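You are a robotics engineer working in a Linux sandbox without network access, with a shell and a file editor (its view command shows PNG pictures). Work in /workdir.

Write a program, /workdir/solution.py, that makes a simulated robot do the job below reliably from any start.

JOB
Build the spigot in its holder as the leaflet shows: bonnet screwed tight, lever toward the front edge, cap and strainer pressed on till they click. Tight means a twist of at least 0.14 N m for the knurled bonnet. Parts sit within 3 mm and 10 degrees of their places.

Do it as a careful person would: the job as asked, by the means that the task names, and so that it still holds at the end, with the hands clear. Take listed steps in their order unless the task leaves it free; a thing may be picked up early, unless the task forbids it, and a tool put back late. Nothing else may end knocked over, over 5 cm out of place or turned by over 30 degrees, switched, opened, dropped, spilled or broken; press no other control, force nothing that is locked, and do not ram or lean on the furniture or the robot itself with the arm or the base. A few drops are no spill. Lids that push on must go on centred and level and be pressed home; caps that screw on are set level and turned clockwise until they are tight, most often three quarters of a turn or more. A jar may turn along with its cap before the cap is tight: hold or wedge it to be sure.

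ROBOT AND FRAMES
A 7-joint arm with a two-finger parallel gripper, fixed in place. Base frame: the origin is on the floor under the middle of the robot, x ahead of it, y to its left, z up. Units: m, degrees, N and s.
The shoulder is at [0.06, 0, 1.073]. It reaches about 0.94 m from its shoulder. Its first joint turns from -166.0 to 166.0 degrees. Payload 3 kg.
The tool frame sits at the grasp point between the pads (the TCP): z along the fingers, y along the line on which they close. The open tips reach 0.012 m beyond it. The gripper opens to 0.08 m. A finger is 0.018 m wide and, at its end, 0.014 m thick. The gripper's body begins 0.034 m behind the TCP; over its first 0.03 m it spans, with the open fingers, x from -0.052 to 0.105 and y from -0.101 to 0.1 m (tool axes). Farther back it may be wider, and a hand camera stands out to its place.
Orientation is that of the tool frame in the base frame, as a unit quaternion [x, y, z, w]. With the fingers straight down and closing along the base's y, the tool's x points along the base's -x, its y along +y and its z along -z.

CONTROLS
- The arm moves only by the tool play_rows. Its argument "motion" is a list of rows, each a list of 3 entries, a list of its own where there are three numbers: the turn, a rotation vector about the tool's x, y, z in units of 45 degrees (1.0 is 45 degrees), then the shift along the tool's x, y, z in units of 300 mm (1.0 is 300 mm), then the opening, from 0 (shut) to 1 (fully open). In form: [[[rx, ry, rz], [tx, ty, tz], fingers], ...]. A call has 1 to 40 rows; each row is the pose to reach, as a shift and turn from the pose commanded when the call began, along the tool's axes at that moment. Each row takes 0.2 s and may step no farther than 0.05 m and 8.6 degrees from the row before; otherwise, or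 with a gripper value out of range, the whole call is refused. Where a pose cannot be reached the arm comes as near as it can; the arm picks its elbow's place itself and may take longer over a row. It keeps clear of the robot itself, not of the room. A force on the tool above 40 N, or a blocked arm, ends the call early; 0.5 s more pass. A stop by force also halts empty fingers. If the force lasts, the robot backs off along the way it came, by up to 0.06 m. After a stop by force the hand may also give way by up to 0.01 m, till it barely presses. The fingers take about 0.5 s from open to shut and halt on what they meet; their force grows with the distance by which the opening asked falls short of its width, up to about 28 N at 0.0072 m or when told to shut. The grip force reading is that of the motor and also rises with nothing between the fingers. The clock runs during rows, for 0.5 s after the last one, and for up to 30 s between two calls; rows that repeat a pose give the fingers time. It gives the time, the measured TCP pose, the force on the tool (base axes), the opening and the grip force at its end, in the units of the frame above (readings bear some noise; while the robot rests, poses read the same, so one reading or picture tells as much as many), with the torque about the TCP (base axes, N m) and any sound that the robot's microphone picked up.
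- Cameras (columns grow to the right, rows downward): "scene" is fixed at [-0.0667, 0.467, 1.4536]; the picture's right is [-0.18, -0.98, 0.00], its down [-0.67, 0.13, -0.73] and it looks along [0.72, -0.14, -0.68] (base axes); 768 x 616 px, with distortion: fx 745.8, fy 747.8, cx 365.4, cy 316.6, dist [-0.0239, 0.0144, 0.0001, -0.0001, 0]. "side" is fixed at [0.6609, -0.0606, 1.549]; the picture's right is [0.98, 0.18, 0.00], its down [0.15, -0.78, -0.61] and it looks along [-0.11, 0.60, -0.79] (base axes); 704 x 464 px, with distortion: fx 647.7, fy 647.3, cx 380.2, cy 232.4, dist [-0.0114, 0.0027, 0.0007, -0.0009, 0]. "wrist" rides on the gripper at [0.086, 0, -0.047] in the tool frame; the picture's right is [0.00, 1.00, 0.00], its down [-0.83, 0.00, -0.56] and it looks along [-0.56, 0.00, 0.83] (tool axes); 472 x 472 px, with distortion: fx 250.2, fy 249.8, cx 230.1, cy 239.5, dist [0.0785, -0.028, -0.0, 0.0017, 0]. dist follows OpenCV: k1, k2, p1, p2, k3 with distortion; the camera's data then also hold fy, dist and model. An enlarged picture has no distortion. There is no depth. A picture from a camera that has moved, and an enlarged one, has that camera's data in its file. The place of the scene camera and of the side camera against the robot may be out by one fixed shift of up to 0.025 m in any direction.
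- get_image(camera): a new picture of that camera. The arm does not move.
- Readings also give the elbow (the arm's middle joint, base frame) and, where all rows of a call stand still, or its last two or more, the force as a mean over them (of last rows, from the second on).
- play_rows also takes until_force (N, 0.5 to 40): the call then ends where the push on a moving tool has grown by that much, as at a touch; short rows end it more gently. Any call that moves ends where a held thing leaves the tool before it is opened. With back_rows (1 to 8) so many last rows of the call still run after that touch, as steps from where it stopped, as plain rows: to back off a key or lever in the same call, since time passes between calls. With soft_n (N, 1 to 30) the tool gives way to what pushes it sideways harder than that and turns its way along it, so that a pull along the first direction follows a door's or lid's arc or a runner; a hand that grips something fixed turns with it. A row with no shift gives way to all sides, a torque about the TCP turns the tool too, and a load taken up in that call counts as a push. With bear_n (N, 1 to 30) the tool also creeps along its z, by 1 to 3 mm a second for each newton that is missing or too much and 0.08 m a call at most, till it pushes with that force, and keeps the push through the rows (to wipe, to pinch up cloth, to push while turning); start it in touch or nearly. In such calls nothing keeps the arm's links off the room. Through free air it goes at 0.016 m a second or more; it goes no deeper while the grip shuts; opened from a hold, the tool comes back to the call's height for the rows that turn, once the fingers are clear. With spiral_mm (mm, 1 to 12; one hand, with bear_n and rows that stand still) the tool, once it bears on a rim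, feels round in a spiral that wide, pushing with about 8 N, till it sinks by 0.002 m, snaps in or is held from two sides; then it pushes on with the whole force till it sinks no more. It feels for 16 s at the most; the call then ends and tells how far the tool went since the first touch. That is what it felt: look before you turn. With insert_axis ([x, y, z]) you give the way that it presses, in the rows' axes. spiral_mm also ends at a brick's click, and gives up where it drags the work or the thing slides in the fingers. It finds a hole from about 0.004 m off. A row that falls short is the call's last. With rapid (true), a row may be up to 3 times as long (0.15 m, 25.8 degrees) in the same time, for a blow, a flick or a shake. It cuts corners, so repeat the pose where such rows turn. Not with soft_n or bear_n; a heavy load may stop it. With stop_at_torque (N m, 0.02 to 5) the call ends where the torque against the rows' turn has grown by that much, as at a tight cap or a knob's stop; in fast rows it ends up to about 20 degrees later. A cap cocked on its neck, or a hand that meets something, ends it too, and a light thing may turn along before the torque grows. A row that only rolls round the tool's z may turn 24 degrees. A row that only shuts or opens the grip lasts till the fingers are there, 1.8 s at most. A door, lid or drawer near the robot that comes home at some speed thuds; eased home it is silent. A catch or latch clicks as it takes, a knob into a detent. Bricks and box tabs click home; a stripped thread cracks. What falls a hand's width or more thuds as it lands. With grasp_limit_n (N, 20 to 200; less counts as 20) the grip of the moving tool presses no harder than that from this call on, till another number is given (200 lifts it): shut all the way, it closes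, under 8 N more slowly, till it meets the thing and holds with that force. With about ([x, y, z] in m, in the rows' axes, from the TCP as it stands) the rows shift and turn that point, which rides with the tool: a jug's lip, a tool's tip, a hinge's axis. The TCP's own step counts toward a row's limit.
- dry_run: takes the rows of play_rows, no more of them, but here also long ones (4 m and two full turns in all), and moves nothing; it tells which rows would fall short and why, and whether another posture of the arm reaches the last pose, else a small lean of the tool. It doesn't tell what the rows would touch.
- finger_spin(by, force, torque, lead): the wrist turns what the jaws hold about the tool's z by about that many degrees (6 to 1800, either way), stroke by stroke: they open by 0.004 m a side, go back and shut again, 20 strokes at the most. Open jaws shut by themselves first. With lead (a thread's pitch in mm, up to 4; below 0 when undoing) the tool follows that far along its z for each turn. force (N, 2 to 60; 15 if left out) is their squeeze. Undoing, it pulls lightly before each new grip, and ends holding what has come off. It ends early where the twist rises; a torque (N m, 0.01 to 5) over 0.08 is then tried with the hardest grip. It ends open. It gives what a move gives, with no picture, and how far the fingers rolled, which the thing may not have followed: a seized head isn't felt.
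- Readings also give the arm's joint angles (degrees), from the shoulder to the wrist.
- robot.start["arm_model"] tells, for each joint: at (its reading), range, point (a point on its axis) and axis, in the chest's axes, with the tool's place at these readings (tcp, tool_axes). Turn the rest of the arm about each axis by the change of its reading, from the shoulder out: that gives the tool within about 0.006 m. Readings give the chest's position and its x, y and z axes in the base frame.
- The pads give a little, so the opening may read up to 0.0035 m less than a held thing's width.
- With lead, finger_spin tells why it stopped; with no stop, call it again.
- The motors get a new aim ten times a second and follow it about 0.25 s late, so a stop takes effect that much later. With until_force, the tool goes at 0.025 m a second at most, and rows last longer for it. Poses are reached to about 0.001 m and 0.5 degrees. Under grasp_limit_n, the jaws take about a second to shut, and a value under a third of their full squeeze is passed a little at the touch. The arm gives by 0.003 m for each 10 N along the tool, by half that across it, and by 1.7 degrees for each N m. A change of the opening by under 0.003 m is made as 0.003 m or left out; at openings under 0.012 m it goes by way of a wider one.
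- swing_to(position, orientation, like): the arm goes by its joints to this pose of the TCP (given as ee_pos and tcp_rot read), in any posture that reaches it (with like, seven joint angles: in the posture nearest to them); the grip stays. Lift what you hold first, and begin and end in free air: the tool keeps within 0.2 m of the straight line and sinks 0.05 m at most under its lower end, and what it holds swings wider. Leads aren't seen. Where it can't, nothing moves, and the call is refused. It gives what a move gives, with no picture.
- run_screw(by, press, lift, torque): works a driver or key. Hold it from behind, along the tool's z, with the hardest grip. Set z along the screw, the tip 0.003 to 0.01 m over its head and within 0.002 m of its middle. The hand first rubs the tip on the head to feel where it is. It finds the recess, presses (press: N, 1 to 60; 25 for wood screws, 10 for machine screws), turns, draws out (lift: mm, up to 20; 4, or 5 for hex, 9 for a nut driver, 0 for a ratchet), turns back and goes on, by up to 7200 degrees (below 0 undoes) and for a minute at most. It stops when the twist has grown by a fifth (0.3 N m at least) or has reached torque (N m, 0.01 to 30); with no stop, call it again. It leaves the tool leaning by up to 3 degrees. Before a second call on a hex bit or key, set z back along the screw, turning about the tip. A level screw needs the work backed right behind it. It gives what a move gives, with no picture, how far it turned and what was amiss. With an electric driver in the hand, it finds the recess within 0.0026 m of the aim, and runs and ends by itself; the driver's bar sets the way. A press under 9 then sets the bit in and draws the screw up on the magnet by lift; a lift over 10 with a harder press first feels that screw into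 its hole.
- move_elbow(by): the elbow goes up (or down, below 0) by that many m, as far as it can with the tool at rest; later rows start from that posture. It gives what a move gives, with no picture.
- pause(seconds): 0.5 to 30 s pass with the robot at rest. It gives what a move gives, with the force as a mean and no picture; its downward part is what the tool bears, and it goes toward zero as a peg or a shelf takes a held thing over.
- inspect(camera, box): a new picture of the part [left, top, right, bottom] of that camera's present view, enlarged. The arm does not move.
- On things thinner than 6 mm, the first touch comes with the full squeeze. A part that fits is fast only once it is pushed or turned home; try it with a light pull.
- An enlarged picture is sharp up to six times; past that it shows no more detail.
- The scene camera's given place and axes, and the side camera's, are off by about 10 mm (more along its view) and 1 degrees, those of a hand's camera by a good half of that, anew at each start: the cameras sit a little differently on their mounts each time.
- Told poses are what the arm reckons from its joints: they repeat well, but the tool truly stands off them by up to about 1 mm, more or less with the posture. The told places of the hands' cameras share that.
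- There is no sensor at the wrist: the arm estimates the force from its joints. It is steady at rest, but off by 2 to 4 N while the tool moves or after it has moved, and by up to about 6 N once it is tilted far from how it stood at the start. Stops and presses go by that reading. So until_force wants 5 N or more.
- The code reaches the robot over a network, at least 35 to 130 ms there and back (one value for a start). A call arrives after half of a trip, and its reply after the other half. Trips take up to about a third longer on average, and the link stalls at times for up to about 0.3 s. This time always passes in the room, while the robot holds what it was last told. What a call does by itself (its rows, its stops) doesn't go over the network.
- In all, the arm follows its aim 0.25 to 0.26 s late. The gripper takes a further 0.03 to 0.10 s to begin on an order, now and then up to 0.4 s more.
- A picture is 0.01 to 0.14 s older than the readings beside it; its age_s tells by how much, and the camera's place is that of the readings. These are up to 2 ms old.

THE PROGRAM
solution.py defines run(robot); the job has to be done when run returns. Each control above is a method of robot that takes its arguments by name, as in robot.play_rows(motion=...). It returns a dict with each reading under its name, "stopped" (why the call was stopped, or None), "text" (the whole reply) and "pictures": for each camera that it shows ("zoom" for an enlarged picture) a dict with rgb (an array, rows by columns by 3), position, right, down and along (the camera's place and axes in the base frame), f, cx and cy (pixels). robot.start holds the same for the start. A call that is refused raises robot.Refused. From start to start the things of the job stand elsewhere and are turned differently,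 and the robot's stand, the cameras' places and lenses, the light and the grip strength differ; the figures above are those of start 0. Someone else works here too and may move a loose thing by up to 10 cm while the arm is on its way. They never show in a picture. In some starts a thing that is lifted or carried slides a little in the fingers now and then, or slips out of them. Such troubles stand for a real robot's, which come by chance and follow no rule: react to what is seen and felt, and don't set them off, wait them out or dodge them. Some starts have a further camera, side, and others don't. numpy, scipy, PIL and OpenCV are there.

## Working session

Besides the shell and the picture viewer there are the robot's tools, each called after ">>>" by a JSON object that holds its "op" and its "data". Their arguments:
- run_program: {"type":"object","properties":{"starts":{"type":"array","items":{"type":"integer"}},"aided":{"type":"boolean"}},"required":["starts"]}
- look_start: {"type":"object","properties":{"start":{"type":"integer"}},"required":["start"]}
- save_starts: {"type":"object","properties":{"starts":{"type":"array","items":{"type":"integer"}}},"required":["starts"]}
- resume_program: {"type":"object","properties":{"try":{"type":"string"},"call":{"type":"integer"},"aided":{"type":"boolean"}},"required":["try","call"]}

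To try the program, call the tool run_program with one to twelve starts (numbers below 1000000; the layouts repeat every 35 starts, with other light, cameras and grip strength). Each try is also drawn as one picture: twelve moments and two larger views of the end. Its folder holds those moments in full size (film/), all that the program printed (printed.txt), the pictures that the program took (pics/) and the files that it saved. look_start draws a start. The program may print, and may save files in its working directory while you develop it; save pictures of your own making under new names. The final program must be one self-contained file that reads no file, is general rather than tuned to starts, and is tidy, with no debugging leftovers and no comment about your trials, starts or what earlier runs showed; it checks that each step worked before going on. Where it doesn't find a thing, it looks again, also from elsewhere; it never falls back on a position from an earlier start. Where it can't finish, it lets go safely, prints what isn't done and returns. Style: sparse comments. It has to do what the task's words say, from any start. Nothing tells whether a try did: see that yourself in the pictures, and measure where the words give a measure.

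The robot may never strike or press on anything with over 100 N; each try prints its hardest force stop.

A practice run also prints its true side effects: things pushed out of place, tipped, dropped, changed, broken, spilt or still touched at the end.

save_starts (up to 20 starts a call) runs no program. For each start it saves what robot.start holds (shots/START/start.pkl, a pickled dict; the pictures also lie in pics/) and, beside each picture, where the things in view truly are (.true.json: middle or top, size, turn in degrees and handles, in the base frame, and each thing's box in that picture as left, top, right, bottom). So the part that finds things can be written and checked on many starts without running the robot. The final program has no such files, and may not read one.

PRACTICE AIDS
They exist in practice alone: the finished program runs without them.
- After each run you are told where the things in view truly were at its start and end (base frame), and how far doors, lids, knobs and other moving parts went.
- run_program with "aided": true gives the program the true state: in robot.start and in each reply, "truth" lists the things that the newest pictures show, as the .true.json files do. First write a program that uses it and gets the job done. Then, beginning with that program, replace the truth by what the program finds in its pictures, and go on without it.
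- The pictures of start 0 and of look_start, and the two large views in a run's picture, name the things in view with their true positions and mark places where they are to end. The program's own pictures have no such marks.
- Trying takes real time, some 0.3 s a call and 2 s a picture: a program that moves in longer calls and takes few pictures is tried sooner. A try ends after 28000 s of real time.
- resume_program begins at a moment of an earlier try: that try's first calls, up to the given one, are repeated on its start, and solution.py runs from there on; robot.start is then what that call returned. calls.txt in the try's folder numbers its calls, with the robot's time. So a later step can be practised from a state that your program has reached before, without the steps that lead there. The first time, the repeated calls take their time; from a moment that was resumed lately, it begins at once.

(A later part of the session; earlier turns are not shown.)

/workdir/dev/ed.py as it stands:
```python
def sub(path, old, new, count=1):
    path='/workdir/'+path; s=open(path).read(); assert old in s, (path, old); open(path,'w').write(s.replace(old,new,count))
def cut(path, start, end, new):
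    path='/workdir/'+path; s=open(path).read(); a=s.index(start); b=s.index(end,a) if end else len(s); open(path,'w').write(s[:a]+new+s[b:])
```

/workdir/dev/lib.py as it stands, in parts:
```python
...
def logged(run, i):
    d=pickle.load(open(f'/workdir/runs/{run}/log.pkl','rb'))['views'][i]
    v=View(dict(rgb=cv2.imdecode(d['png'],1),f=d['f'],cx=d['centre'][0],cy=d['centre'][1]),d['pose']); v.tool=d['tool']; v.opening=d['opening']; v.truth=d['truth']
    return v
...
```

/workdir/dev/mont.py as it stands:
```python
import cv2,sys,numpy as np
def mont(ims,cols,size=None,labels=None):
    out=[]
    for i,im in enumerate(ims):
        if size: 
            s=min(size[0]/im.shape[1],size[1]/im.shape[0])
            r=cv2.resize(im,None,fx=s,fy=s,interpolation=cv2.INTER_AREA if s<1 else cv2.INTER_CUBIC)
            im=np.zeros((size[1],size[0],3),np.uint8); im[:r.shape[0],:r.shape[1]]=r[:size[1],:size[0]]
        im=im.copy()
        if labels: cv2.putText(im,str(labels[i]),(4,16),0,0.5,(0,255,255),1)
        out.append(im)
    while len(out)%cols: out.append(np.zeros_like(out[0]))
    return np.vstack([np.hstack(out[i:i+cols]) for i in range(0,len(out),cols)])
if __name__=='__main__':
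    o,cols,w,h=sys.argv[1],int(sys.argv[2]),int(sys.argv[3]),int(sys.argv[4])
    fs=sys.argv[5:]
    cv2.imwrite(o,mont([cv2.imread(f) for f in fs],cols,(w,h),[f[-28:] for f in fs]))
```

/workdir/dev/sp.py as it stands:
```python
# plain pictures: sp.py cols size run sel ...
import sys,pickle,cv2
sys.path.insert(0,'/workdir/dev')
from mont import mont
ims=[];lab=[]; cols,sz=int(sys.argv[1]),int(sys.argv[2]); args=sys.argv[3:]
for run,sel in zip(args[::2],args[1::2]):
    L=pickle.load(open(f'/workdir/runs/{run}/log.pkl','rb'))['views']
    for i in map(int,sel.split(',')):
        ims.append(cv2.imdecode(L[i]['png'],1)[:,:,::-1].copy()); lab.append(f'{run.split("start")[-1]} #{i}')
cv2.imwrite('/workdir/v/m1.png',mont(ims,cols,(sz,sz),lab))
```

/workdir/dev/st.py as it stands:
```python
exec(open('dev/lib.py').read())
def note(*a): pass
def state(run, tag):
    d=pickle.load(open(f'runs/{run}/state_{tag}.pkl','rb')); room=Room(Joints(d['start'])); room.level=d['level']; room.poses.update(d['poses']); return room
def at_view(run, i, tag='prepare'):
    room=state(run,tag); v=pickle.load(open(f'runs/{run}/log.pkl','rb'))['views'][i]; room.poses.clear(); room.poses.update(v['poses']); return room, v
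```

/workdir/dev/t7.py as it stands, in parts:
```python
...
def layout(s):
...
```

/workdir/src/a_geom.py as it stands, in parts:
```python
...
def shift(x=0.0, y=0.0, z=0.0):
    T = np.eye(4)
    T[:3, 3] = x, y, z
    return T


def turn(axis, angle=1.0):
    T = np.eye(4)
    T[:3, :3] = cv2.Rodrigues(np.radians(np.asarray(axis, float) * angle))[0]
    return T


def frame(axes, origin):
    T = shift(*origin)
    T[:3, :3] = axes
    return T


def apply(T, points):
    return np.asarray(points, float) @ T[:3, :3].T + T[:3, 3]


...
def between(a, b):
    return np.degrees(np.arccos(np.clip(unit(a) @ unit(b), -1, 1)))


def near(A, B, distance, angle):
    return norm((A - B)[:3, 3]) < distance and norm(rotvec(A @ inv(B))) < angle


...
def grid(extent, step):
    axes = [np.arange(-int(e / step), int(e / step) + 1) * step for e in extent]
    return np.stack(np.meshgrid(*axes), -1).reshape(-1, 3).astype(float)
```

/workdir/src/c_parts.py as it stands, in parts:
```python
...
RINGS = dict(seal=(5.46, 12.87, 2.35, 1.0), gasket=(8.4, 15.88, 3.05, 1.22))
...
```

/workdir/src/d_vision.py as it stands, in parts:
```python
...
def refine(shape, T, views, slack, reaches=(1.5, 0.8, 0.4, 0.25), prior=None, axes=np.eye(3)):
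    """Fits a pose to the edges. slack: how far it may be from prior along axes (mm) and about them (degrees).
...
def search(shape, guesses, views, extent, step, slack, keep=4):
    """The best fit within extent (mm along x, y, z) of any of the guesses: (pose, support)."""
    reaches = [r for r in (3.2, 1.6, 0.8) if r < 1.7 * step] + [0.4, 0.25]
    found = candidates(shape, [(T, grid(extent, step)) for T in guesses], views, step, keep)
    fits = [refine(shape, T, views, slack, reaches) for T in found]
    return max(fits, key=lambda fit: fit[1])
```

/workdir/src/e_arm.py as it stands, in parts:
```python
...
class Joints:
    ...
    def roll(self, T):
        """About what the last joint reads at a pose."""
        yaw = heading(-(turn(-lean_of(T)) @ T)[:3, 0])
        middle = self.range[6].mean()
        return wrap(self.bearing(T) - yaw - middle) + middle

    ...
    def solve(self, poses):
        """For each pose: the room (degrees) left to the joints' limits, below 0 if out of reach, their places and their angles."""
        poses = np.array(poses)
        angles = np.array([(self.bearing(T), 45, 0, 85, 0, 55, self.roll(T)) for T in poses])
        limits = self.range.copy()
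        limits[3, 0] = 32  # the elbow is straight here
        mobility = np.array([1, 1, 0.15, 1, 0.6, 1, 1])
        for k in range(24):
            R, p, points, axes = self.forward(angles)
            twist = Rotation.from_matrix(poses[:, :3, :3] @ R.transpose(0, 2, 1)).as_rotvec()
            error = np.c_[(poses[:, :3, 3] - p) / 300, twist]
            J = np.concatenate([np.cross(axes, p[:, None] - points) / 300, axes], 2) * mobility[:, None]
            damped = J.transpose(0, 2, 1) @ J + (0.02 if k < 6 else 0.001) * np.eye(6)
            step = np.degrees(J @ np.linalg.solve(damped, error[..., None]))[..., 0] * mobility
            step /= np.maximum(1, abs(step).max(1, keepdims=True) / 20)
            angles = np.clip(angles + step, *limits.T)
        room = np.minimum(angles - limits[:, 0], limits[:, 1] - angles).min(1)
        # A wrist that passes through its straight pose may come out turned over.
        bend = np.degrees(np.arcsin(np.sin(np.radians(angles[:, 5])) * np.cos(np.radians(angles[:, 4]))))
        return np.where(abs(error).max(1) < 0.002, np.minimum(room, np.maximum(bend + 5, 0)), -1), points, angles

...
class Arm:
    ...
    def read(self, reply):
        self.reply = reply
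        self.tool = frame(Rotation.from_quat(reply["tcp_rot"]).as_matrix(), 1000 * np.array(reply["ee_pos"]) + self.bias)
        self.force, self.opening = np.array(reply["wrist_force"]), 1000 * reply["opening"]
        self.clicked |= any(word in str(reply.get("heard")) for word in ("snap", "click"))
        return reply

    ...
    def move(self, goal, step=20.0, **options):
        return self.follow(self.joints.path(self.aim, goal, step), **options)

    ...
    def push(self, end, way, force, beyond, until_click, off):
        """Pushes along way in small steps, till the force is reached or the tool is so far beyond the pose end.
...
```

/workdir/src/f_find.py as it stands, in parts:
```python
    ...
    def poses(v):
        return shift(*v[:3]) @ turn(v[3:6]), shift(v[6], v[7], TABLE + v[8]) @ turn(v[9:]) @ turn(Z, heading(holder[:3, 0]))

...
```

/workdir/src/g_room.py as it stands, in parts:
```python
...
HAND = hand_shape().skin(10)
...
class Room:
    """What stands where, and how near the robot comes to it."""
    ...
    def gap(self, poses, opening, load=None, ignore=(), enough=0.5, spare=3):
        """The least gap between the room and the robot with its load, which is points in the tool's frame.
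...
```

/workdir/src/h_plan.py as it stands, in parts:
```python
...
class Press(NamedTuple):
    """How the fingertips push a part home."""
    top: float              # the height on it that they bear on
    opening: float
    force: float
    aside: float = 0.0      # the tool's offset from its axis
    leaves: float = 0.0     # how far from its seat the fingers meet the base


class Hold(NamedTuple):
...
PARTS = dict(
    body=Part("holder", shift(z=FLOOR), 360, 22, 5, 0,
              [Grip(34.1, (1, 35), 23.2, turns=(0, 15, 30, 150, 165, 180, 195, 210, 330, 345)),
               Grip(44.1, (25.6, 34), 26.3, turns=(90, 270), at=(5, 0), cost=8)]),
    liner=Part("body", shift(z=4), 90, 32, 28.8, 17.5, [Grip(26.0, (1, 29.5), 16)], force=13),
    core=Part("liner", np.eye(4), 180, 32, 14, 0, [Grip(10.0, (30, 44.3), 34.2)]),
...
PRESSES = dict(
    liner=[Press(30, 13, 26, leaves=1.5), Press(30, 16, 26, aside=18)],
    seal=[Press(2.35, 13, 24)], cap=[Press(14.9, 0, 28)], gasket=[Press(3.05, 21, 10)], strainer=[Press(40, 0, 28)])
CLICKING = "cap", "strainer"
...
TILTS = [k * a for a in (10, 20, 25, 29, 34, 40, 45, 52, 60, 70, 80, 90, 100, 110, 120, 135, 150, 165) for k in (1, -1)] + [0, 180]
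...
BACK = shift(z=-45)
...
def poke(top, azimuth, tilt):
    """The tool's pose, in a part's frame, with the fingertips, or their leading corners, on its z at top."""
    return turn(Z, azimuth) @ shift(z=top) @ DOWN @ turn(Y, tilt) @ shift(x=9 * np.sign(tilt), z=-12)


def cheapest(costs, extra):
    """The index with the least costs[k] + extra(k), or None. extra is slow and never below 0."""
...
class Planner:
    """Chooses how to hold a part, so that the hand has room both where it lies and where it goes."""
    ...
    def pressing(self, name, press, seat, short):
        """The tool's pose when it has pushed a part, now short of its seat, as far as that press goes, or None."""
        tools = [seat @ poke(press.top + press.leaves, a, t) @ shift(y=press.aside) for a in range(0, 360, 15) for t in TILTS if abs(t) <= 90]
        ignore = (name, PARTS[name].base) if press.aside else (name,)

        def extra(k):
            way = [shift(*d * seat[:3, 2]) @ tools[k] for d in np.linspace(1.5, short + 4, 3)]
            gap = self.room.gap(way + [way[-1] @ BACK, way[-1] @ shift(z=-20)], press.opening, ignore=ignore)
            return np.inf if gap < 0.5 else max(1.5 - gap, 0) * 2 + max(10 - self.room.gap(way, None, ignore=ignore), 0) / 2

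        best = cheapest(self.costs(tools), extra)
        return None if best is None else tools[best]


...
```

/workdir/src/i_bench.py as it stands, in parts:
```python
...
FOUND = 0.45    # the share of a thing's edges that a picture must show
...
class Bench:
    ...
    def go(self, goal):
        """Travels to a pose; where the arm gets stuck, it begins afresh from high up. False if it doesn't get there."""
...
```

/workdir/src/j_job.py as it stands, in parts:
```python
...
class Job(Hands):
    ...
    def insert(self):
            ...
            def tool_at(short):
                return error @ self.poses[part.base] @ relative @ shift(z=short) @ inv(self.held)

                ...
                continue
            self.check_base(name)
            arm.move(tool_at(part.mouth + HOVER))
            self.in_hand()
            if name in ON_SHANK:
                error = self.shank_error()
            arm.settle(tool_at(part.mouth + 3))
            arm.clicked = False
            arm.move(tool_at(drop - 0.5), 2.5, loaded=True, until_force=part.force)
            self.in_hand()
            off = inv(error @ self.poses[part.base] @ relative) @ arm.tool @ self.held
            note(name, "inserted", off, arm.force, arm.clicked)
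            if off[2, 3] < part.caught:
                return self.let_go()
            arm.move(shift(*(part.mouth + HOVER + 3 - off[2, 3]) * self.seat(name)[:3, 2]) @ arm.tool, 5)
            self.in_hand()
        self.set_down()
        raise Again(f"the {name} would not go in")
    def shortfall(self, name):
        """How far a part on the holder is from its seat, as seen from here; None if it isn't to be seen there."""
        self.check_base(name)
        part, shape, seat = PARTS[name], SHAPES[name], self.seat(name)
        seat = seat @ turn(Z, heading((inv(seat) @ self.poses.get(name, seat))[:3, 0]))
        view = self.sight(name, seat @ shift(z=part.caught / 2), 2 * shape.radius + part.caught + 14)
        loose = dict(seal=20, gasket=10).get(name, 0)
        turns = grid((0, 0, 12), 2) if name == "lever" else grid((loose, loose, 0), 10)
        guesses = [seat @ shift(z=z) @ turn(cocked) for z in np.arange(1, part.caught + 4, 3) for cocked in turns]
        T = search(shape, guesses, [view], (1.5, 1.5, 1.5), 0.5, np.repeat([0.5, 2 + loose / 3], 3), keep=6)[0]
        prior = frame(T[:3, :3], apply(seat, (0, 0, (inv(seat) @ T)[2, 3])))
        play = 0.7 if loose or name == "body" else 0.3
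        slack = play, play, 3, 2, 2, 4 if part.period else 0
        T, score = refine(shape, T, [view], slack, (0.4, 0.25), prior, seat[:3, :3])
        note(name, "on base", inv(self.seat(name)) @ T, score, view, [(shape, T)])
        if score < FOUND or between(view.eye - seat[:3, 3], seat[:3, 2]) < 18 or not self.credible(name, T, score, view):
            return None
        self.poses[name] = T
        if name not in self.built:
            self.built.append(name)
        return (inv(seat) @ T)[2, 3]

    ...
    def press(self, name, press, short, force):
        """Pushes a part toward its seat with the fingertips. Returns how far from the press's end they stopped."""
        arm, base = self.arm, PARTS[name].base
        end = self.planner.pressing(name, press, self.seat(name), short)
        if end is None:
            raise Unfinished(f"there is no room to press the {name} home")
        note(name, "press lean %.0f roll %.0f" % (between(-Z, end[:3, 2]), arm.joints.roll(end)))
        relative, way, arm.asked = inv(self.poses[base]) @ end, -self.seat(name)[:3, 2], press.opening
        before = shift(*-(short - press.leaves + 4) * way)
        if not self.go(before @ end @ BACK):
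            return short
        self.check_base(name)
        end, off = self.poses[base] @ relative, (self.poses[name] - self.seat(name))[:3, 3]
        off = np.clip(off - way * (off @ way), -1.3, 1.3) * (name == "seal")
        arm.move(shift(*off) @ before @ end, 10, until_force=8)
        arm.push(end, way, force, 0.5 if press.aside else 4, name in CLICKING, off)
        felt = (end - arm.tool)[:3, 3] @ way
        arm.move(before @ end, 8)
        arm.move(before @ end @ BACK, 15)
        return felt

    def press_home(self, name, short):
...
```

View /workdir/v/m1.png

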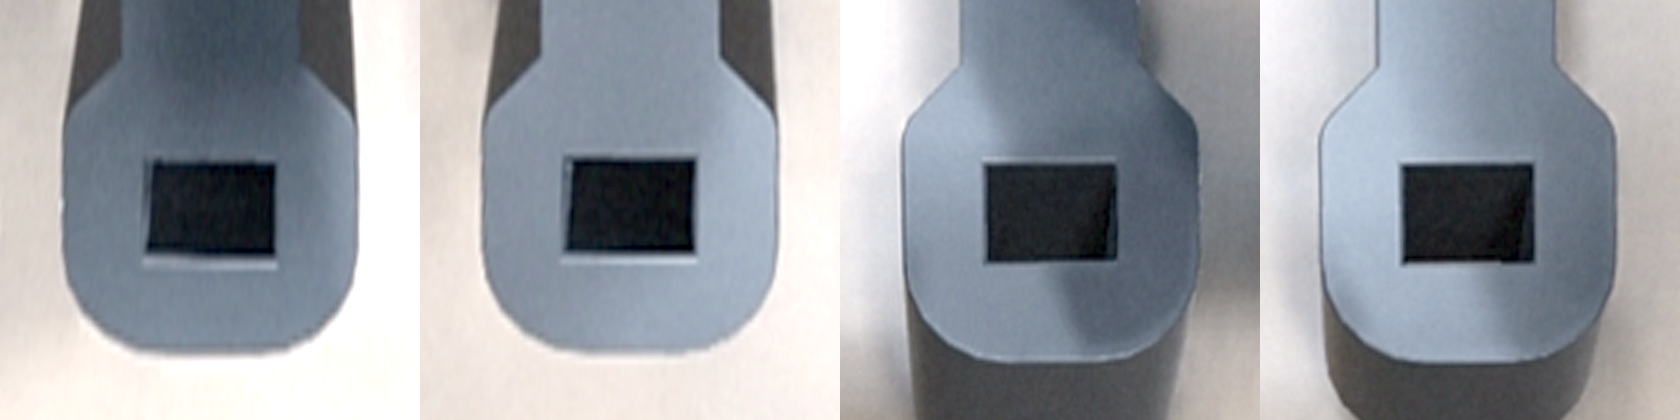

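```bash
cd /workdir && cat dev/lib.py dev/t39.py dev/ed.py; cat src/f_find.py | sed -n 1,135p
```

```text
import glob,os,pickle,sys,time
for _f in sorted(glob.glob('/workdir/src/*.py')): exec(compile(open(_f).read(),_f,'exec'))
from mont import mont
def told(c): return frame(np.array([c['right'],c['down'],c['along']]).T,np.array(c['position'])*1000)
def overlay(view,items,zoom=1):
    im=cv2.resize(view.rgb[:,:,::-1],None,fx=zoom,fy=zoom,interpolation=cv2.INTER_CUBIC).copy()
    for shape,T in items:
        p,t=visible(shape,T,view)
        if not len(p): continue
        px=max(0.2*view.scale(apply(T,shape.middle)),1.2)
        g=gaps(view,T,p,t,px)[1]
        for a,gg in zip(view.project(apply(T,p)),g):
            cv2.circle(im,tuple(int(round(((x+.5)*zoom-.5)*8)) for x in a),9,(0,255,0) if np.isfinite(gg) else (255,0,255),-1,cv2.LINE_AA,3)
    return im
def logged(run, i):
    d=pickle.load(open(f'/workdir/runs/{run}/log.pkl','rb'))['views'][i]
    v=View(dict(rgb=cv2.imdecode(d['png'],1),f=d['f'],cx=d['centre'][0],cy=d['centre'][1]),d['pose']); v.tool=d['tool']; v.opening=d['opening']; v.truth=d['truth']
    return v
def edge_image(view,zoom=2):
    im=cv2.resize(view.rgb[:,:,::-1],None,fx=zoom,fy=zoom,interpolation=cv2.INTER_CUBIC).copy()
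    for a in view.edge_at: cv2.circle(im,tuple(int(round(((x+.5)*zoom-.5)*8)) for x in a),5,(0,0,255),-1,cv2.LINE_AA,3)
    return im
__name__='x'
exec(open('dev/t7.py').read())
rng=np.random.default_rng(1)
name=sys.argv[1]; way=int(sys.argv[2])
for s in map(int,sys.argv[3:]):
    room=layout(s); pl=Planner(room)
    for n,p in PARTS.items():
        seat=room.poses[p.base]@p.seat
        if n==name: break
        room.poses[n]=seat
    room.poses.pop(name,None); out=[]
    for k in range(4):
        while True:
            T=room.poses['holder']@shift(rng.uniform(-220,160),rng.uniform(-170,100))@turn(Z,rng.uniform(0,360))@RESTING[name][way]
            if room.clearance(apply(T,skin_of(name)),ignore=('bench',))>8: break
        room.poses[name]=T; log=''; pl.used=[]; t0=time.time()
        for step in range(4):
            r=pl.plan(name,room.poses[name],seat,DOWN)
            if r is not None:
                P=r.lying@r.grasp; del room.poses[name]; g=pl.deliver(name,seat,inv(r.grasp),r.width)[0]@r.grasp
                log+=f'{between(-Z,P[:3,2]):.0f}>{between(-Z,g[:3,2]):.0f}w{r.width:.0f}'; break
            r=pl.plan_aside(name,room.poses[name],DOWN)
            if r is None: log+='STUCK'; del room.poses[name]; break
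            P=r.lying@r.grasp; del room.poses[name]; c,g,st=pl.leave(name,r.grasp,r.width,pl.free_spots(name)); room.poses[name]=st; pl.used.append(st); h=round(apply(g,SHAPES[name].corners)[:,2].min()-740)
            log+=f'aside({between(-Z,P[:3,2]):.0f}>{between(-Z,(g@r.grasp)[:3,2]):.0f}w{r.width:.0f} z{st[2,2]:.0f} tip{between(g[:3,2],st[:3,2]):.0f} h{h}) '
        else: del room.poses[name]; log+='LOOP'
        out.append(log+' %.0fs'%(time.time()-t0))
    print(name,way,s,' | '.join(out),flush=True)
def sub(path, old, new, count=1):
    path='/workdir/'+path; s=open(path).read(); assert old in s, (path, old); open(path,'w').write(s.replace(old,new,count))
def cut(path, start, end, new):
    path='/workdir/'+path; s=open(path).read(); a=s.index(start); b=s.index(end,a) if end else len(s); open(path,'w').write(s[:a]+new+s[b:])


# ---------------------------------------------------------------- finding things

RING = np.array([turn(Z, a)[:3, 0] for a in range(0, 360, 20)])


def tints(view):
    """Redness against blue and against green for each pixel, as logs of ratios, and the log of brightness."""
    r, g, b = np.log(cv2.GaussianBlur(view.rgb.astype(np.float32), (0, 0), 1.0) + 6).transpose(2, 0, 1)
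    return r - b, r - g, (r + g + b) / 3


def shares(view, mask, points):
    """For each row of points, the share that falls on a mask."""
    at = view.project(points)
    u, v = np.clip(np.rint(at).astype(int), 0, view.size - 1).transpose(2, 0, 1)
    return (mask[v, u] & view.inside(at)).mean(1)


def peaks(places, score, least, apart, count):
    """The places with the highest scores, keeping apart."""
    score, found = score.copy(), []
    while len(found) < count and score.max(initial=0) > least:
        found.append(places[score.argmax()])
        score[norm(places - found[-1], axis=1) < apart] = 0
    return found


def covered(view, things, margin):
    """Which pixels show one of things, a list of (shape, pose), or lie within margin of it."""
    mask = np.zeros(view.rgb.shape[:2], np.uint8)
    for shape, T in things:
        for corners in shape.hulls:
            at = np.clip(view.project(apply(T, corners)), -3e4, 3e4)
            cv2.fillConvexPoly(mask, cv2.convexHull(at.astype(np.int32)), 1)
    return cv2.dilate(mask, np.ones((2 * margin + 1,) * 2, np.uint8)) > 0


def holder_spots(view, shoulder):
    """Places in reach where something of the holder's colour and size stands on the bench, the likeliest first."""
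    places = np.r_[shoulder[:2], TABLE] + grid((900, 900, 0), 8)
    places = places[(norm(places - shoulder, axis=1) < 950) & view.inside(view.project(places))]
    warmth, redness, light = tints(view)
    brown = (warmth > 0.25) & (redness > 0.17) & (light < np.percentile(light, 90) - 0.45)
    score = shares(view, brown, places[:, None] + np.vstack([22 * RING + 8 * Z, 22 * RING + 45 * Z, 36 * RING + 8 * Z]))
    score *= shares(view, warmth < 0.05, places[:, None] + np.vstack([95 * RING, 125 * RING]))
    return peaks(places, score, 0.15, 70, 3)


def arrow_first(view, holder):
    """The holder's pose, or its half turn: the one that has the blue arrow where the picture shows it."""
    weights = np.array([(2, 1, 1), (1, 2, 1), (1, 1, 2), (4 / 3,) * 3]) / 4
    warmth = tints(view)[0]
    return min((holder, holder @ turn(Z, 180)), key=lambda T: sample(warmth, view.project(apply(T, weights @ ARROW))).mean())


def bench_tints(view, holder):
    at = view.project(apply(holder, grid((250, 150, 0), 10)))
    at = at[view.inside(at)]
    return np.array([np.median(sample(tint, at) if len(at) else tint) for tint in tints(view)])


def against_bench(view, holder):
    """The tints of a view less those of the bench round the holder."""
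    return np.array(tints(view)) - bench_tints(view, holder)[:, None, None]


def find_leaflet(view, holder):
    """Where the bench's colour gives way to the leaflet's behind the holder: (pose, score)."""
    warmth = against_bench(view, holder)[0]
    poses = np.array([holder @ shift(y=y) @ turn(Z, a) for y in range(100, 340, 4) for a in range(-30, 31, 2)])
    face, front = (np.array([(x, y, z) for x in range(-140, 141, 20) for y, z in row])
                   for row in ([(4, 5), (9, 12)], [(-6, 0), (-16, 0)]))
    face, front = (points @ poses[:, :3, :3].transpose(0, 2, 1) + poses[:, None, :3, 3] for points in (face, front))
    score = shares(view, warmth > 0.22, face) * shares(view, warmth < 0.22, front)
    return poses[score.argmax()], score.max()


def find_bottles(view, holder):
    """Places where a light, round cap stands over a dark shoulder, as seen from above."""
    warmth, _, light = against_bench(view, holder)
    centre = view.on_level(view.centre, holder[2, 3])
    offsets = grid((220, 220, 0), 2)
    places = (centre + offsets)[:, None]
    score = sweep(SHAPES["bottle"], shift(*centre), [view], offsets, 3.5)
    score *= shares(view, light > 0, places + np.vstack([4 * RING[::3], 10 * RING[::2]]) + 145 * Z)
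    score *= shares(view, (warmth > 0.3) & (light < -0.15), places + 18 * RING + 80 * Z)
    return peaks(places[:, 0], score, 0.3, 50, 6)


def part_spots(view, holder, known, least):
    """Places on the bench with edges that none of the known things explains, the likeliest first."""
    u, v = np.rint(view.edge_at).astype(int).T
    edges = np.zeros(view.rgb.shape[:2], np.float32)
    edges[v, u] = np.minimum(view.edge_strength, 0.5)
    explained = covered(view, known, 3)
    places = apply(holder, grid((380, 280, 0), 5) + 14 * Z)
    places = places[view.inside(view.project(places))]
    density = sample(cv2.GaussianBlur(edges * ~explained, (0, 0), 7), view.project(places))
    bench = shares(view, (abs(against_bench(view, holder)[0]) < 0.25) | explained, places[:, None] + np.vstack([45 * RING, 70 * RING]))
    return peaks(places, np.minimum(density, 0.03 + density / 5) * bench ** 2, least, 28, 30)


def calibrate(sightings, pads, holder):
    """The wrist camera's error on its mount and the holder's pose that suit all that the camera saw.

    sightings of the holder and pads, those of the open fingers, are lists of (view, pose)."""
    terms = []
    for name, seen in ("holder", sightings), ("pads", pads):
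        shape = SHAPES[name]
        for view, T in seen:
            stiffness = pull(view, T, *visible(shape, T, view), apply(T, shape.middle), 0.25)[0]
            weight = np.linalg.cholesky(inv(inv(stiffness + 1e-3 * np.eye(6)) + 0.005 * np.eye(6))).T
            terms.append((shape.middle, view.tool, inv(view.pose) @ T, weight, name == "pads"))

    def poses(v):
        return shift(*v[:3]) @ turn(v[3:6]), shift(v[6], v[7], TABLE + v[8]) @ turn(v[9:]) @ turn(Z, heading(holder[:3, 0]))

    def residuals(v):
        error, H = poses(v)
        out = [v[:3] / 6, v[3:6] / 0.6, v[8:11] / (0.7, 0.1, 0.1)]
        for middle, tool, relative, weight, own in terms:
            T, expected = tool @ MOUNT @ error @ relative, tool if own else H
            out.append(weight @ np.r_[apply(T, middle) - apply(expected, middle), rotvec(T @ inv(expected))])
        return np.concatenate(out)

    fit = least_squares(residuals, np.r_[np.zeros(6), holder[:2, 3], np.zeros(4)], loss="soft_l1", f_scale=2)
    return *poses(fit.x), fit.fun[9:].std()
```

```bash
cd /workdir && python3 - <<'E'
exec(open('dev/ed.py').read())
sub('src/h_plan.py','''    leaves: float = 0.0     # how far from its seat the fingers meet the base
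''','''    leaves: float = 0.0     # how far from its seat the fingers meet the base
    past: float = 0.0       # they push with their flat sides, which reach so far past its axis
''')
sub('src/h_plan.py','gasket=[Press(3.05, 21, 10)]','gasket=[Press(3.05, 21, 10, past=6)]')
cut('src/h_plan.py','        tools = [seat @ poke(press.top','        ignore = (name, PARTS','''        ways = [(a, t, past) for a in range(0, 360, 5 if press.past else 15) for t in TILTS if abs(t) <= 90
                for past in ({0, press.past / 2, press.past} if abs(t) == 90 else [0])]
        tools = [seat @ poke(press.top + press.leaves, a, t) @ shift(0, press.aside, past) for a, t, past in ways]
        costs = [(press.past - past) * (1 if abs(t) == 90 else 2) + 3 * sum(near(T, tool, 6, 12) for T in self.failures)
                 for (_, t, past), tool in zip(ways, tools)]
''')
sub('src/h_plan.py','best = cheapest(self.costs(tools), extra)\n        return None if best is None else tools[best]','best = cheapest(self.costs(tools) + costs, extra)\n        return None if best is None else tools[best]')
E
cat > dev/t51.py <<'E'
__name__='x'
exec(open('dev/t7.py').read())
for s in range(35):
    room=layout(s); pl=Planner(room)
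    for n,p in PARTS.items():
        seat=room.poses[p.base]@p.seat; room.poses[n]=seat
        if n=='gasket': break
    t0=time.time(); e=pl.pressing('gasket',PRESSES['gasket'][0],seat,24); r=inv(seat)@e
    print(s,'lean %.0f roll %.0f tilt %.0f past %.1f slack %.0f %.0fs'%(between(-Z,e[:3,2]),room.joints.roll(e),between(-Z,r[:3,2]),(inv(r)@[0,0,12,1])[2]*0+ (12-inv(r)[2,3]),room.joints.solve([e])[0][0],time.time()-t0),end=' | ')
E
OMP_NUM_THREADS=1 python3 dev/t51.py; echo; cat > dev/t52.py <<'E'
exec(open('dev/st.py').read())
room,v=at_view('056_start21',176); A=v['tool']; print(v['joints'], room.joints.solve([A])[0], room.joints.solve([A])[2].round())
print(room.gap([A],21,spare=-2),room.gap([A],21))
for h in (0,15,30,50,90,160): T=shift(z=h)@A; print(h, room.gap([T],21,spare=-2), room.joints.solve([T])[0])
pts=apply(A,HAND); 
for n in room.poses: print(n, round(Room(room.joints,room.level,{n:room.poses[n]}).gap([A],21,ignore=('bench',)),1), round(Room(room.joints,room.level,{n:room.poses[n]}).gap([shift(z=15)@A],21,ignore=('bench',)),1),end='; ')
E
OMP_NUM_THREADS=1 python3 dev/t52.py
```

```text
0 lean 20 roll 78 tilt 70 past -1.0 slack 46 1s | 1 lean 20 roll 49 tilt 70 past -1.0 slack 42 1s | 2 lean 45 roll 59 tilt 90 past 6.0 slack 46 1s | 3 lean 21 roll 49 tilt 70 past -1.0 slack 32 1s | 4 lean 22 roll 42 tilt 70 past -1.0 slack 29 1s | 5 lean 21 roll 39 tilt 70 past -1.0 slack 32 1s | 6 lean 35 roll 83 tilt 90 past 6.0 slack 34 1s | 7 lean 30 roll 61 tilt 90 past 0.0 slack 31 1s | 8 lean 21 roll 39 tilt 70 past -1.0 slack 31 1s | 9 lean 20 roll 43 tilt 70 past -1.0 slack 42 1s | 10 lean 30 roll 55 tilt 90 past 0.0 slack 32 1s | 11 lean 20 roll 43 tilt 70 past -1.0 slack 42 1s | 12 lean 20 roll 43 tilt 70 past -1.0 slack 42 1s | 13 lean 22 roll 47 tilt 70 past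 -1.0 slack 27 1s | 14 lean 20 roll 68 tilt 70 past -1.0 slack 33 1s | 15 lean 22 roll 32 tilt 70 past -1.0 slack 31 1s | 16 lean 20 roll 57 tilt 70 past -1.0 slack 41 1s | 17 lean 40 roll 30 tilt 90 past 6.0 slack 33 1s | 18 lean 40 roll -81 tilt 90 past 6.0 slack 26 1s | 19 lean 40 roll -116 tilt 90 past 6.0 slack 46 1s | 20 lean 20 roll 49 tilt 70 past -1.0 slack 42 1s | 21 lean 25 roll 38 tilt 70 past -1.0 slack 25 1s | 22 lean 28 roll 27 tilt 70 past -1.0 slack 30 1s | 23 lean 30 roll 61 tilt 90 past 0.0 slack 32 1s | 24 lean 35 roll 73 tilt 90 past 6.0 slack 30 1s | 25 lean 21 roll 49 tilt 70 past -1.0 slack 31 1s | 26 lean 35 roll 83 tilt 90 past 6.0 slack 35 1s | 27 lean 45 roll 75 tilt 90 past 6.0 slack 40 1s | 28 lean 35 roll 51 tilt 90 past 6.0 slack 38 1s | 29 lean 20 roll 47 tilt 70 past -1.0 slack 32 1s | 30 lean 20 roll 38 tilt 70 past -1.0 slack 40 1s | 31 lean 22 roll 50 tilt 70 past -1.0 slack 28 1s | 32 lean 28 roll 42 tilt 70 past -1.0 slack 27 1s | 33 lean 20 roll 54 tilt 70 past -1.0 slack 32 1s | 34 lean 21 roll 39 tilt 70 past -1.0 slack 31 1s | 
[34.5, 74.4, 11.0, 33.9, 13.6, 80.1, 31.4] [-1.] [[38. 75.  1. 32. 23. 82. 30.]]
30 -inf
0 30 [-1.]
15 30 [1.18760756]
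30 30 [1.83056593]
50 30 [1.46893838]
90 30 [-1.]
160 30 [-1.]
holder -inf -inf; leaflet -inf -inf; rest -inf -inf; strainer -inf -inf; bottle [225. 466. 740.] -inf -inf; bottle [223. 634. 740.] -inf -inf; bottle [225. 550. 740.] -inf -inf; body -inf -inf; liner -inf -inf; core -inf -inf; seal -inf -inf; bonnet -inf -inf; lever -inf -inf; cap -inf -inf; gasket -inf -inf; 
```

```bash
cd /workdir && python3 - <<'E'
exec(open('dev/ed.py').read())
sub('src/h_plan.py','(1 if abs(t) == 90 else 2)','(0.7 if abs(t) == 90 else 4)')
sub('src/e_arm.py','''        return np.where(abs(error).max(1) < 0.002, np.minimum(room, np.maximum(bend + 5, 0)), -1), points, angles''',
'''        stretch = 2 * (angles[:, 3] - limits[3, 0] - 13)
        return np.where(abs(error).max(1) < 0.002, np.minimum(room, np.minimum(bend + 5, stretch).clip(0)), -1), points, angles''')
E
sed -i "s/print(s,'lean %.0f roll %.0f tilt %.0f past %.1f slack %.0f %.0fs'%(\(.*\),time.time()-t0),end/print(s,'lean %.0f roll %.0f tilt %.0f past %.0f sl %.0f gap %.0f'%(\1,room.gap([e],None,ignore=('gasket',))),end/" dev/t51.py; OMP_NUM_THREADS=1 python3 dev/t51.py
```

```text
0 lean 20 roll 78 tilt 70 past -1 sl 46 gap 17 | 1 lean 20 roll 49 tilt 70 past -1 sl 42 gap 17 | 2 lean 45 roll 59 tilt 90 past 6 sl 46 gap 5 | 3 lean 21 roll 49 tilt 70 past -1 sl 32 gap 17 | 4 lean 25 roll 40 tilt 70 past -1 sl 35 gap 17 | 5 lean 22 roll 37 tilt 70 past -1 sl 37 gap 16 | 6 lean 35 roll 83 tilt 90 past 6 sl 34 gap 6 | 7 lean 20 roll 52 tilt 70 past -1 sl 51 gap 17 | 8 lean 22 roll 37 tilt 70 past -1 sl 36 gap 16 | 9 lean 20 roll 43 tilt 70 past -1 sl 42 gap 17 | 10 lean 20 roll 45 tilt 70 past -1 sl 49 gap 17 | 11 lean 20 roll 43 tilt 70 past -1 sl 42 gap 17 | 12 lean 20 roll 43 tilt 70 past -1 sl 42 gap 17 | 13 lean 25 roll 46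 tilt 70 past -1 sl 33 gap 17 | 14 lean 20 roll 68 tilt 70 past -1 sl 33 gap 17 | 15 lean 25 roll 30 tilt 70 past -1 sl 35 gap 17 | 16 lean 20 roll 57 tilt 70 past -1 sl 41 gap 17 | 17 lean 35 roll 29 tilt 90 past 6 sl 38 gap 6 | 18 lean 35 roll 99 tilt 90 past 6 sl 22 gap 6 | 19 lean 40 roll -116 tilt 90 past 6 sl 46 gap 2 | 20 lean 20 roll 49 tilt 70 past -1 sl 42 gap 17 | 21 lean 28 roll 36 tilt 70 past -1 sl 30 gap 16 | 22 lean 32 roll 26 tilt 70 past -1 sl 33 gap 14 | 23 lean 20 roll 52 tilt 70 past -1 sl 51 gap 17 | 24 lean 30 roll 73 tilt 90 past 0 sl 38 gap 9 | 25 lean 21 roll 49 tilt 70 past -1 sl 31 gap 17 | 26 lean 35 roll 83 tilt 90 past 6 sl 35 gap 6 | 27 lean 45 roll 75 tilt 90 past 6 sl 40 gap 5 | 28 lean 35 roll 51 tilt 90 past 6 sl 38 gap 6 | 29 lean 21 roll 46 tilt 70 past -1 sl 38 gap 17 | 30 lean 20 roll 38 tilt 70 past -1 sl 40 gap 17 | 31 lean 22 roll 50 tilt 70 past -1 sl 28 gap 16 | 32 lean 32 roll 40 tilt 70 past -1 sl 32 gap 14 | 33 lean 20 roll 54 tilt 70 past -1 sl 32 gap 17 | 34 lean 22 roll 37 tilt 70 past -1 sl 36 gap 16 | 
```

```bash
cd /workdir && python3 - <<'E'
exec(open('dev/ed.py').read())
# back to the plain presses, with a cost for those that failed
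sub('src/h_plan.py','''    past: float = 0.0       # they push with their flat sides, which reach so far past its axis
''','')
sub('src/h_plan.py',', past=6)]',')]')
cut('src/h_plan.py','        ways = [(a, t, past) for a in range','        ignore = (name, PARTS','''        tools = [seat @ poke(press.top + press.leaves, a, t) @ shift(y=press.aside) for a in range(0, 360, 15) for t in TILTS if abs(t) <= 90]
        tried = [2 * sum(near(T, tool, 6, 12) for T in self.failures) for tool in tools]
''')
sub('src/h_plan.py','self.costs(tools) + costs, extra','self.costs(tools) + tried, extra')

cut('src/j_job.py','        loose = dict(seal=20, gasket=10)','        if score < FOUND or between(view.eye','''        step = 10 if name in RINGS else 4
        for steps in dict(seal=2, gasket=1).get(name, 0), 3:
            turns = grid((0, 0, 12), 2) if name == "lever" and not steps else step * grid((steps, steps, 0), 1)
            guesses = [seat @ shift(z=z) @ turn(cocked) for z in np.arange(1, part.caught + 5, 3) for cocked in turns]
            T = search(shape, guesses, [view], (1.5, 1.5, 1.5), 0.5, np.repeat([0.5, 2 + steps * step / 3], 3), keep=6)[0]
            prior = frame(T[:3, :3], apply(seat, (0, 0, (inv(seat) @ T)[2, 3])))
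            play = 0.7 if steps or name == "body" else 0.3
            slack = play, play, 3, 2, 2, 4 if part.period else 0
            T, score = refine(shape, T, [view], slack, (0.4, 0.25), prior, seat[:3, :3])
            note(name, "on base", inv(self.seat(name)) @ T, score, view, [(shape, T)])
            if score > FOUND:
                break
''')
sub('src/j_job.py','''        if not self.go(before @ end @ BACK):
            return short
''','''        self.planner.failures.append(end)
        if not self.go(before @ end @ BACK):
            return short
''')
sub('src/j_job.py','''        off = np.clip(off - way * (off @ way), -1.3, 1.3) * (name == "seal")
''','''        off = np.clip(off - way * (off @ way), -1.3, 1.3) * (name == "seal")
        if name == "gasket":
            # It cocks and jams unless the push eases it off the side of the shank that it drags on.
            across = np.cross(way, end[:3, 1])
            dragging = across * np.clip(across @ (0.4 * Z + 6 * self.poses[name][:3, 2] * (self.poses[name][:3, 2] @ way)), -1, 1)
            note("   dragging", dragging * 10)
            end, off = shift(*2.5 * dragging) @ end, -0.8 * dragging
''')
sub('src/j_job.py','''            arm.move(tool_at(drop - 0.5), 2.5, loaded=True, until_force=part.force)
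''','''            if not arm.move(tool_at(drop - 0.5), 2.5, loaded=True, until_force=part.force) and name in CLICKING and not drop:
                arm.push(tool_at(0), -way[0][:3, 2], 14, 7, True, 0)
''')
E
cat > dev/t53.py <<'E'
# shortfall on logged pictures
exec(open('dev/st.py').read())
def note(*a):
    if 'on base' in a: print('   ',a[0],(a[2][:3,3]).round(1),(a[2][:3,2]).round(2),round(a[3],2))
class A: pass
def test(run,i,name):
    room,v=at_view(run,i); view=logged(run,i); job=Job.__new__(Job); job.room=room; job.poses=room.poses; job.holding=None; job.built=[]
    job.bench=pickle.load(open(f'runs/{run}/state_prepare.pkl','rb'))['bench']; job.check_base=lambda n:None
    job.arm=A(); job.arm.look=lambda *a:view; job.arm.opening=view.opening
    t=time.time(); print(run,i,job.shortfall(name),'%.1fs'%(time.time()-t))
for i in (160,163,166,169): test('056_start14',i,'gasket')
for i in (180,183,186,189): test('056_start25',i,'strainer')
E
OMP_NUM_THREADS=1 python3 dev/t53.py; cat dev/run_g1.py
```

```text
    gasket [ 0.3  0.1 27.2] [-0.17 -0.08  0.98] 0.3
    gasket [-0.1 -0.  29.5] [-0.32 -0.12  0.94] 0.63
056_start14 160 29.54074494070818 6.9s
    gasket [-0.2 -0.1 28.5] [-0.11 -0.24  0.96] 0.28
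    gasket [ 0.1 -0.4 29.4] [-0.3  -0.14  0.94] 0.78
056_start14 163 29.366544862948786 7.0s
    gasket [-0.3 -0.1 27.9] [-0.19 -0.08  0.98] 0.33
    gasket [ 0.  -0.  29.2] [-0.3  -0.13  0.94] 0.77
056_start14 166 29.230836712878272 7.0s
    gasket [-0.2 -0.  28.2] [-0.23 -0.09  0.97] 0.33
    gasket [-0.2 -0.1 29.6] [-0.31 -0.14  0.94] 0.58
056_start14 169 29.581605771952866 7.0s
    strainer [-0.4 -0.3  8.5] [ 0.02 -0.01  1.  ] 0.34
    strainer [-1.4 -0.4  7.7] [ 0.21 -0.    0.98] 0.62
056_start25 180 7.715005179444006 2.1s
    strainer [-0.2  0.5  8.7] [0.03 0.04 1.  ] 0.28
    strainer [-0.6  0.4  6.9] [0.21 0.01 0.98] 0.51
056_start25 183 6.8571987324035035 2.0s
    strainer [ 0.  -0.2  7.5] [ 0.03 -0.02  1.  ] 0.21
    strainer [-0.4  0.   7.2] [0.21 0.   0.98] 0.68
056_start25 186 7.182433412107741 1.9s
    strainer [-0.   0.1  8.5] [ 0.02 -0.02  1.  ] 0.27
    strainer [-0.1  0.1  7.8] [ 0.19 -0.    0.98] 0.69
056_start25 189 7.825341800152671 2.4s


def run(robot):
    job = restored(robot, '/workdir/runs/035_start1/state_cap.pkl'); arm = job.arm
    arm.asked = 20
    job.check_base('gasket')
    seat = job.seat('gasket'); way = -seat[:3, 2]
    job.poses['gasket'] = seat @ shift(z=23.7)
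    def corner(floor, a, t):
        return turn(Z, a) @ shift(z=floor) @ DOWN @ turn(Y, t) @ shift(x=9 * np.sign(t), z=-12)
    tools = [seat @ turn(Z, a) @ shift(z=3.05) @ DOWN @ turn(Y, t) @ shift(x=x, z=-12) for a in range(0, 360, 180) for t in (56, -56) for x in (9, -9)]
    tools = [T for T in tools if min(apply(inv(seat) @ T, [(9, 0, 12), (-9, 0, 12)])[:, 2]) > 3]
    end = tools[int(np.argmin(job.planner.costs(tools)))]
    note('end', end, job.room.gap([end], 20, ignore=('gasket',)), job.room.gap([end], None, ignore=('gasket',)))
    before = shift(*-28 * way)
    job.go(before @ end @ BACK); arm.move(before @ end)
    def tell(tag):
        job.sight('gasket', seat @ shift(z=10), 90)
        note(tag, arm.force, [(n, (inv(job.poses['body']) @ shift(*1000*np.array(c)))[:3,3].round(1).tolist(), y, t) for n, c, y, t in truths(arm, 'gasket', 'body')])
    tell('start')
    arm.push(end, way, 26, 4, False)
    tell('pushed')
    arm.move(before @ end, 8)
    tell('back')
    arm.move(before @ end @ BACK, 8)
    tell('away')
    _save(he=job.arm.eye_error, poses=job.poses, start=robot.start)
```

```bash
cd /workdir && grep -h " rest \[" runs/04[1-7]_start*/notes.txt runs/056_start*/notes.txt | grep -v "on rest" | awk '{printf "%s ", $NF}'; echo; grep -h "on rest" runs/04[1-7]_start*/notes.txt runs/056_start*/notes.txt | awk '{a[$2]=a[$2]" "$(NF-1)} END{for(k in a) print k,a[k]}'; python3 dev/sp.py 3 480 056_start23 4,5 056_start20 5
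```

```text
0.72 0.88 0.80 0.86 0.66 0.49 0.69 0.74 0.52 0.85 0.79 0.86 0.21 0.73 0.86 0.77 0.84 0.84 0.82 0.82 0.87 0.85 0.83 0.74 0.64 0.78 0.53 0.66 0.72 0.63 0.67 0.60 0.77 0.78 0.73 0.87 0.81 0.87 0.82 0.71 0.73 0.77 0.81 0.87 0.49 0.48 0.47 0.49 0.85 0.87 0.86 0.73 0.79 0.48 0.47 0.66 0.74 0.40 0.90 0.69 0.66 0.75 0.85 0.75 0.74 0.85 0.86 0.79 0.57 0.82 0.86 0.70 0.74 0.73 0.73 0.75 0.75 0.85 0.88 0.52 0.87 0.88 0.64 0.47 0.63 0.56 0.82 0.84 0.81 0.76 0.52 0.80 0.84 0.54 0.58 0.89 0.90 0.91 
strainer  0.72 0.53 0.52 0.80 0.77 0.74 0.82 0.77 0.79 0.56 0.67 0.53 0.81 0.69 0.54 0.75 0.73 0.54 0.78 0.57 0.79 0.77 0.72 0.75 0.81 0.77 0.70 0.82 0.64 0.77 0.66 0.65 0.66 0.82 0.74 0.39 0.73 0.81 0.53 0.65 0.77 0.72 0.63 0.62 0.62 0.63 0.62 0.62 0.83 0.79 0.80 0.58 0.58 0.53 0.73 0.68 0.30 0.24 0.25 0.21
gasket  0.52 0.60 0.61 0.66 0.84 0.62 0.58 0.69 0.67 0.53 0.78 0.67 0.50 0.20 0.34 0.30 0.23 0.29 0.35 0.56 0.63 0.61 0.89 0.61 0.62 0.72 0.50 0.57 0.87 0.60 0.63 0.59 0.65 0.69 0.57 0.71 0.60 0.26 0.68 0.75 0.69 0.62 0.74 0.58 0.57 0.62 0.74 0.64 0.54 0.91 0.63 0.74 0.72 0.14 0.22 0.28 0.22 0.55 0.59 0.61 0.61 0.65 0.53
seal  0.85 0.79 0.85 0.85 0.19 0.15 0.00 0.79 0.85 0.84 0.84 0.84 0.66 0.60 0.64 0.64 0.64 0.63 0.60 0.76 0.82 0.79 0.85 0.81 0.67 0.73 0.82 0.83 0.75 0.77 0.63 0.71 0.82 0.83 0.86 0.80 0.76 0.79 0.85 0.80 0.85 0.81 0.83 0.82 0.84 0.78 0.81 0.86 0.82 0.80 0.83 0.82 0.85 0.85 0.77 0.82 0.83 0.78
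```

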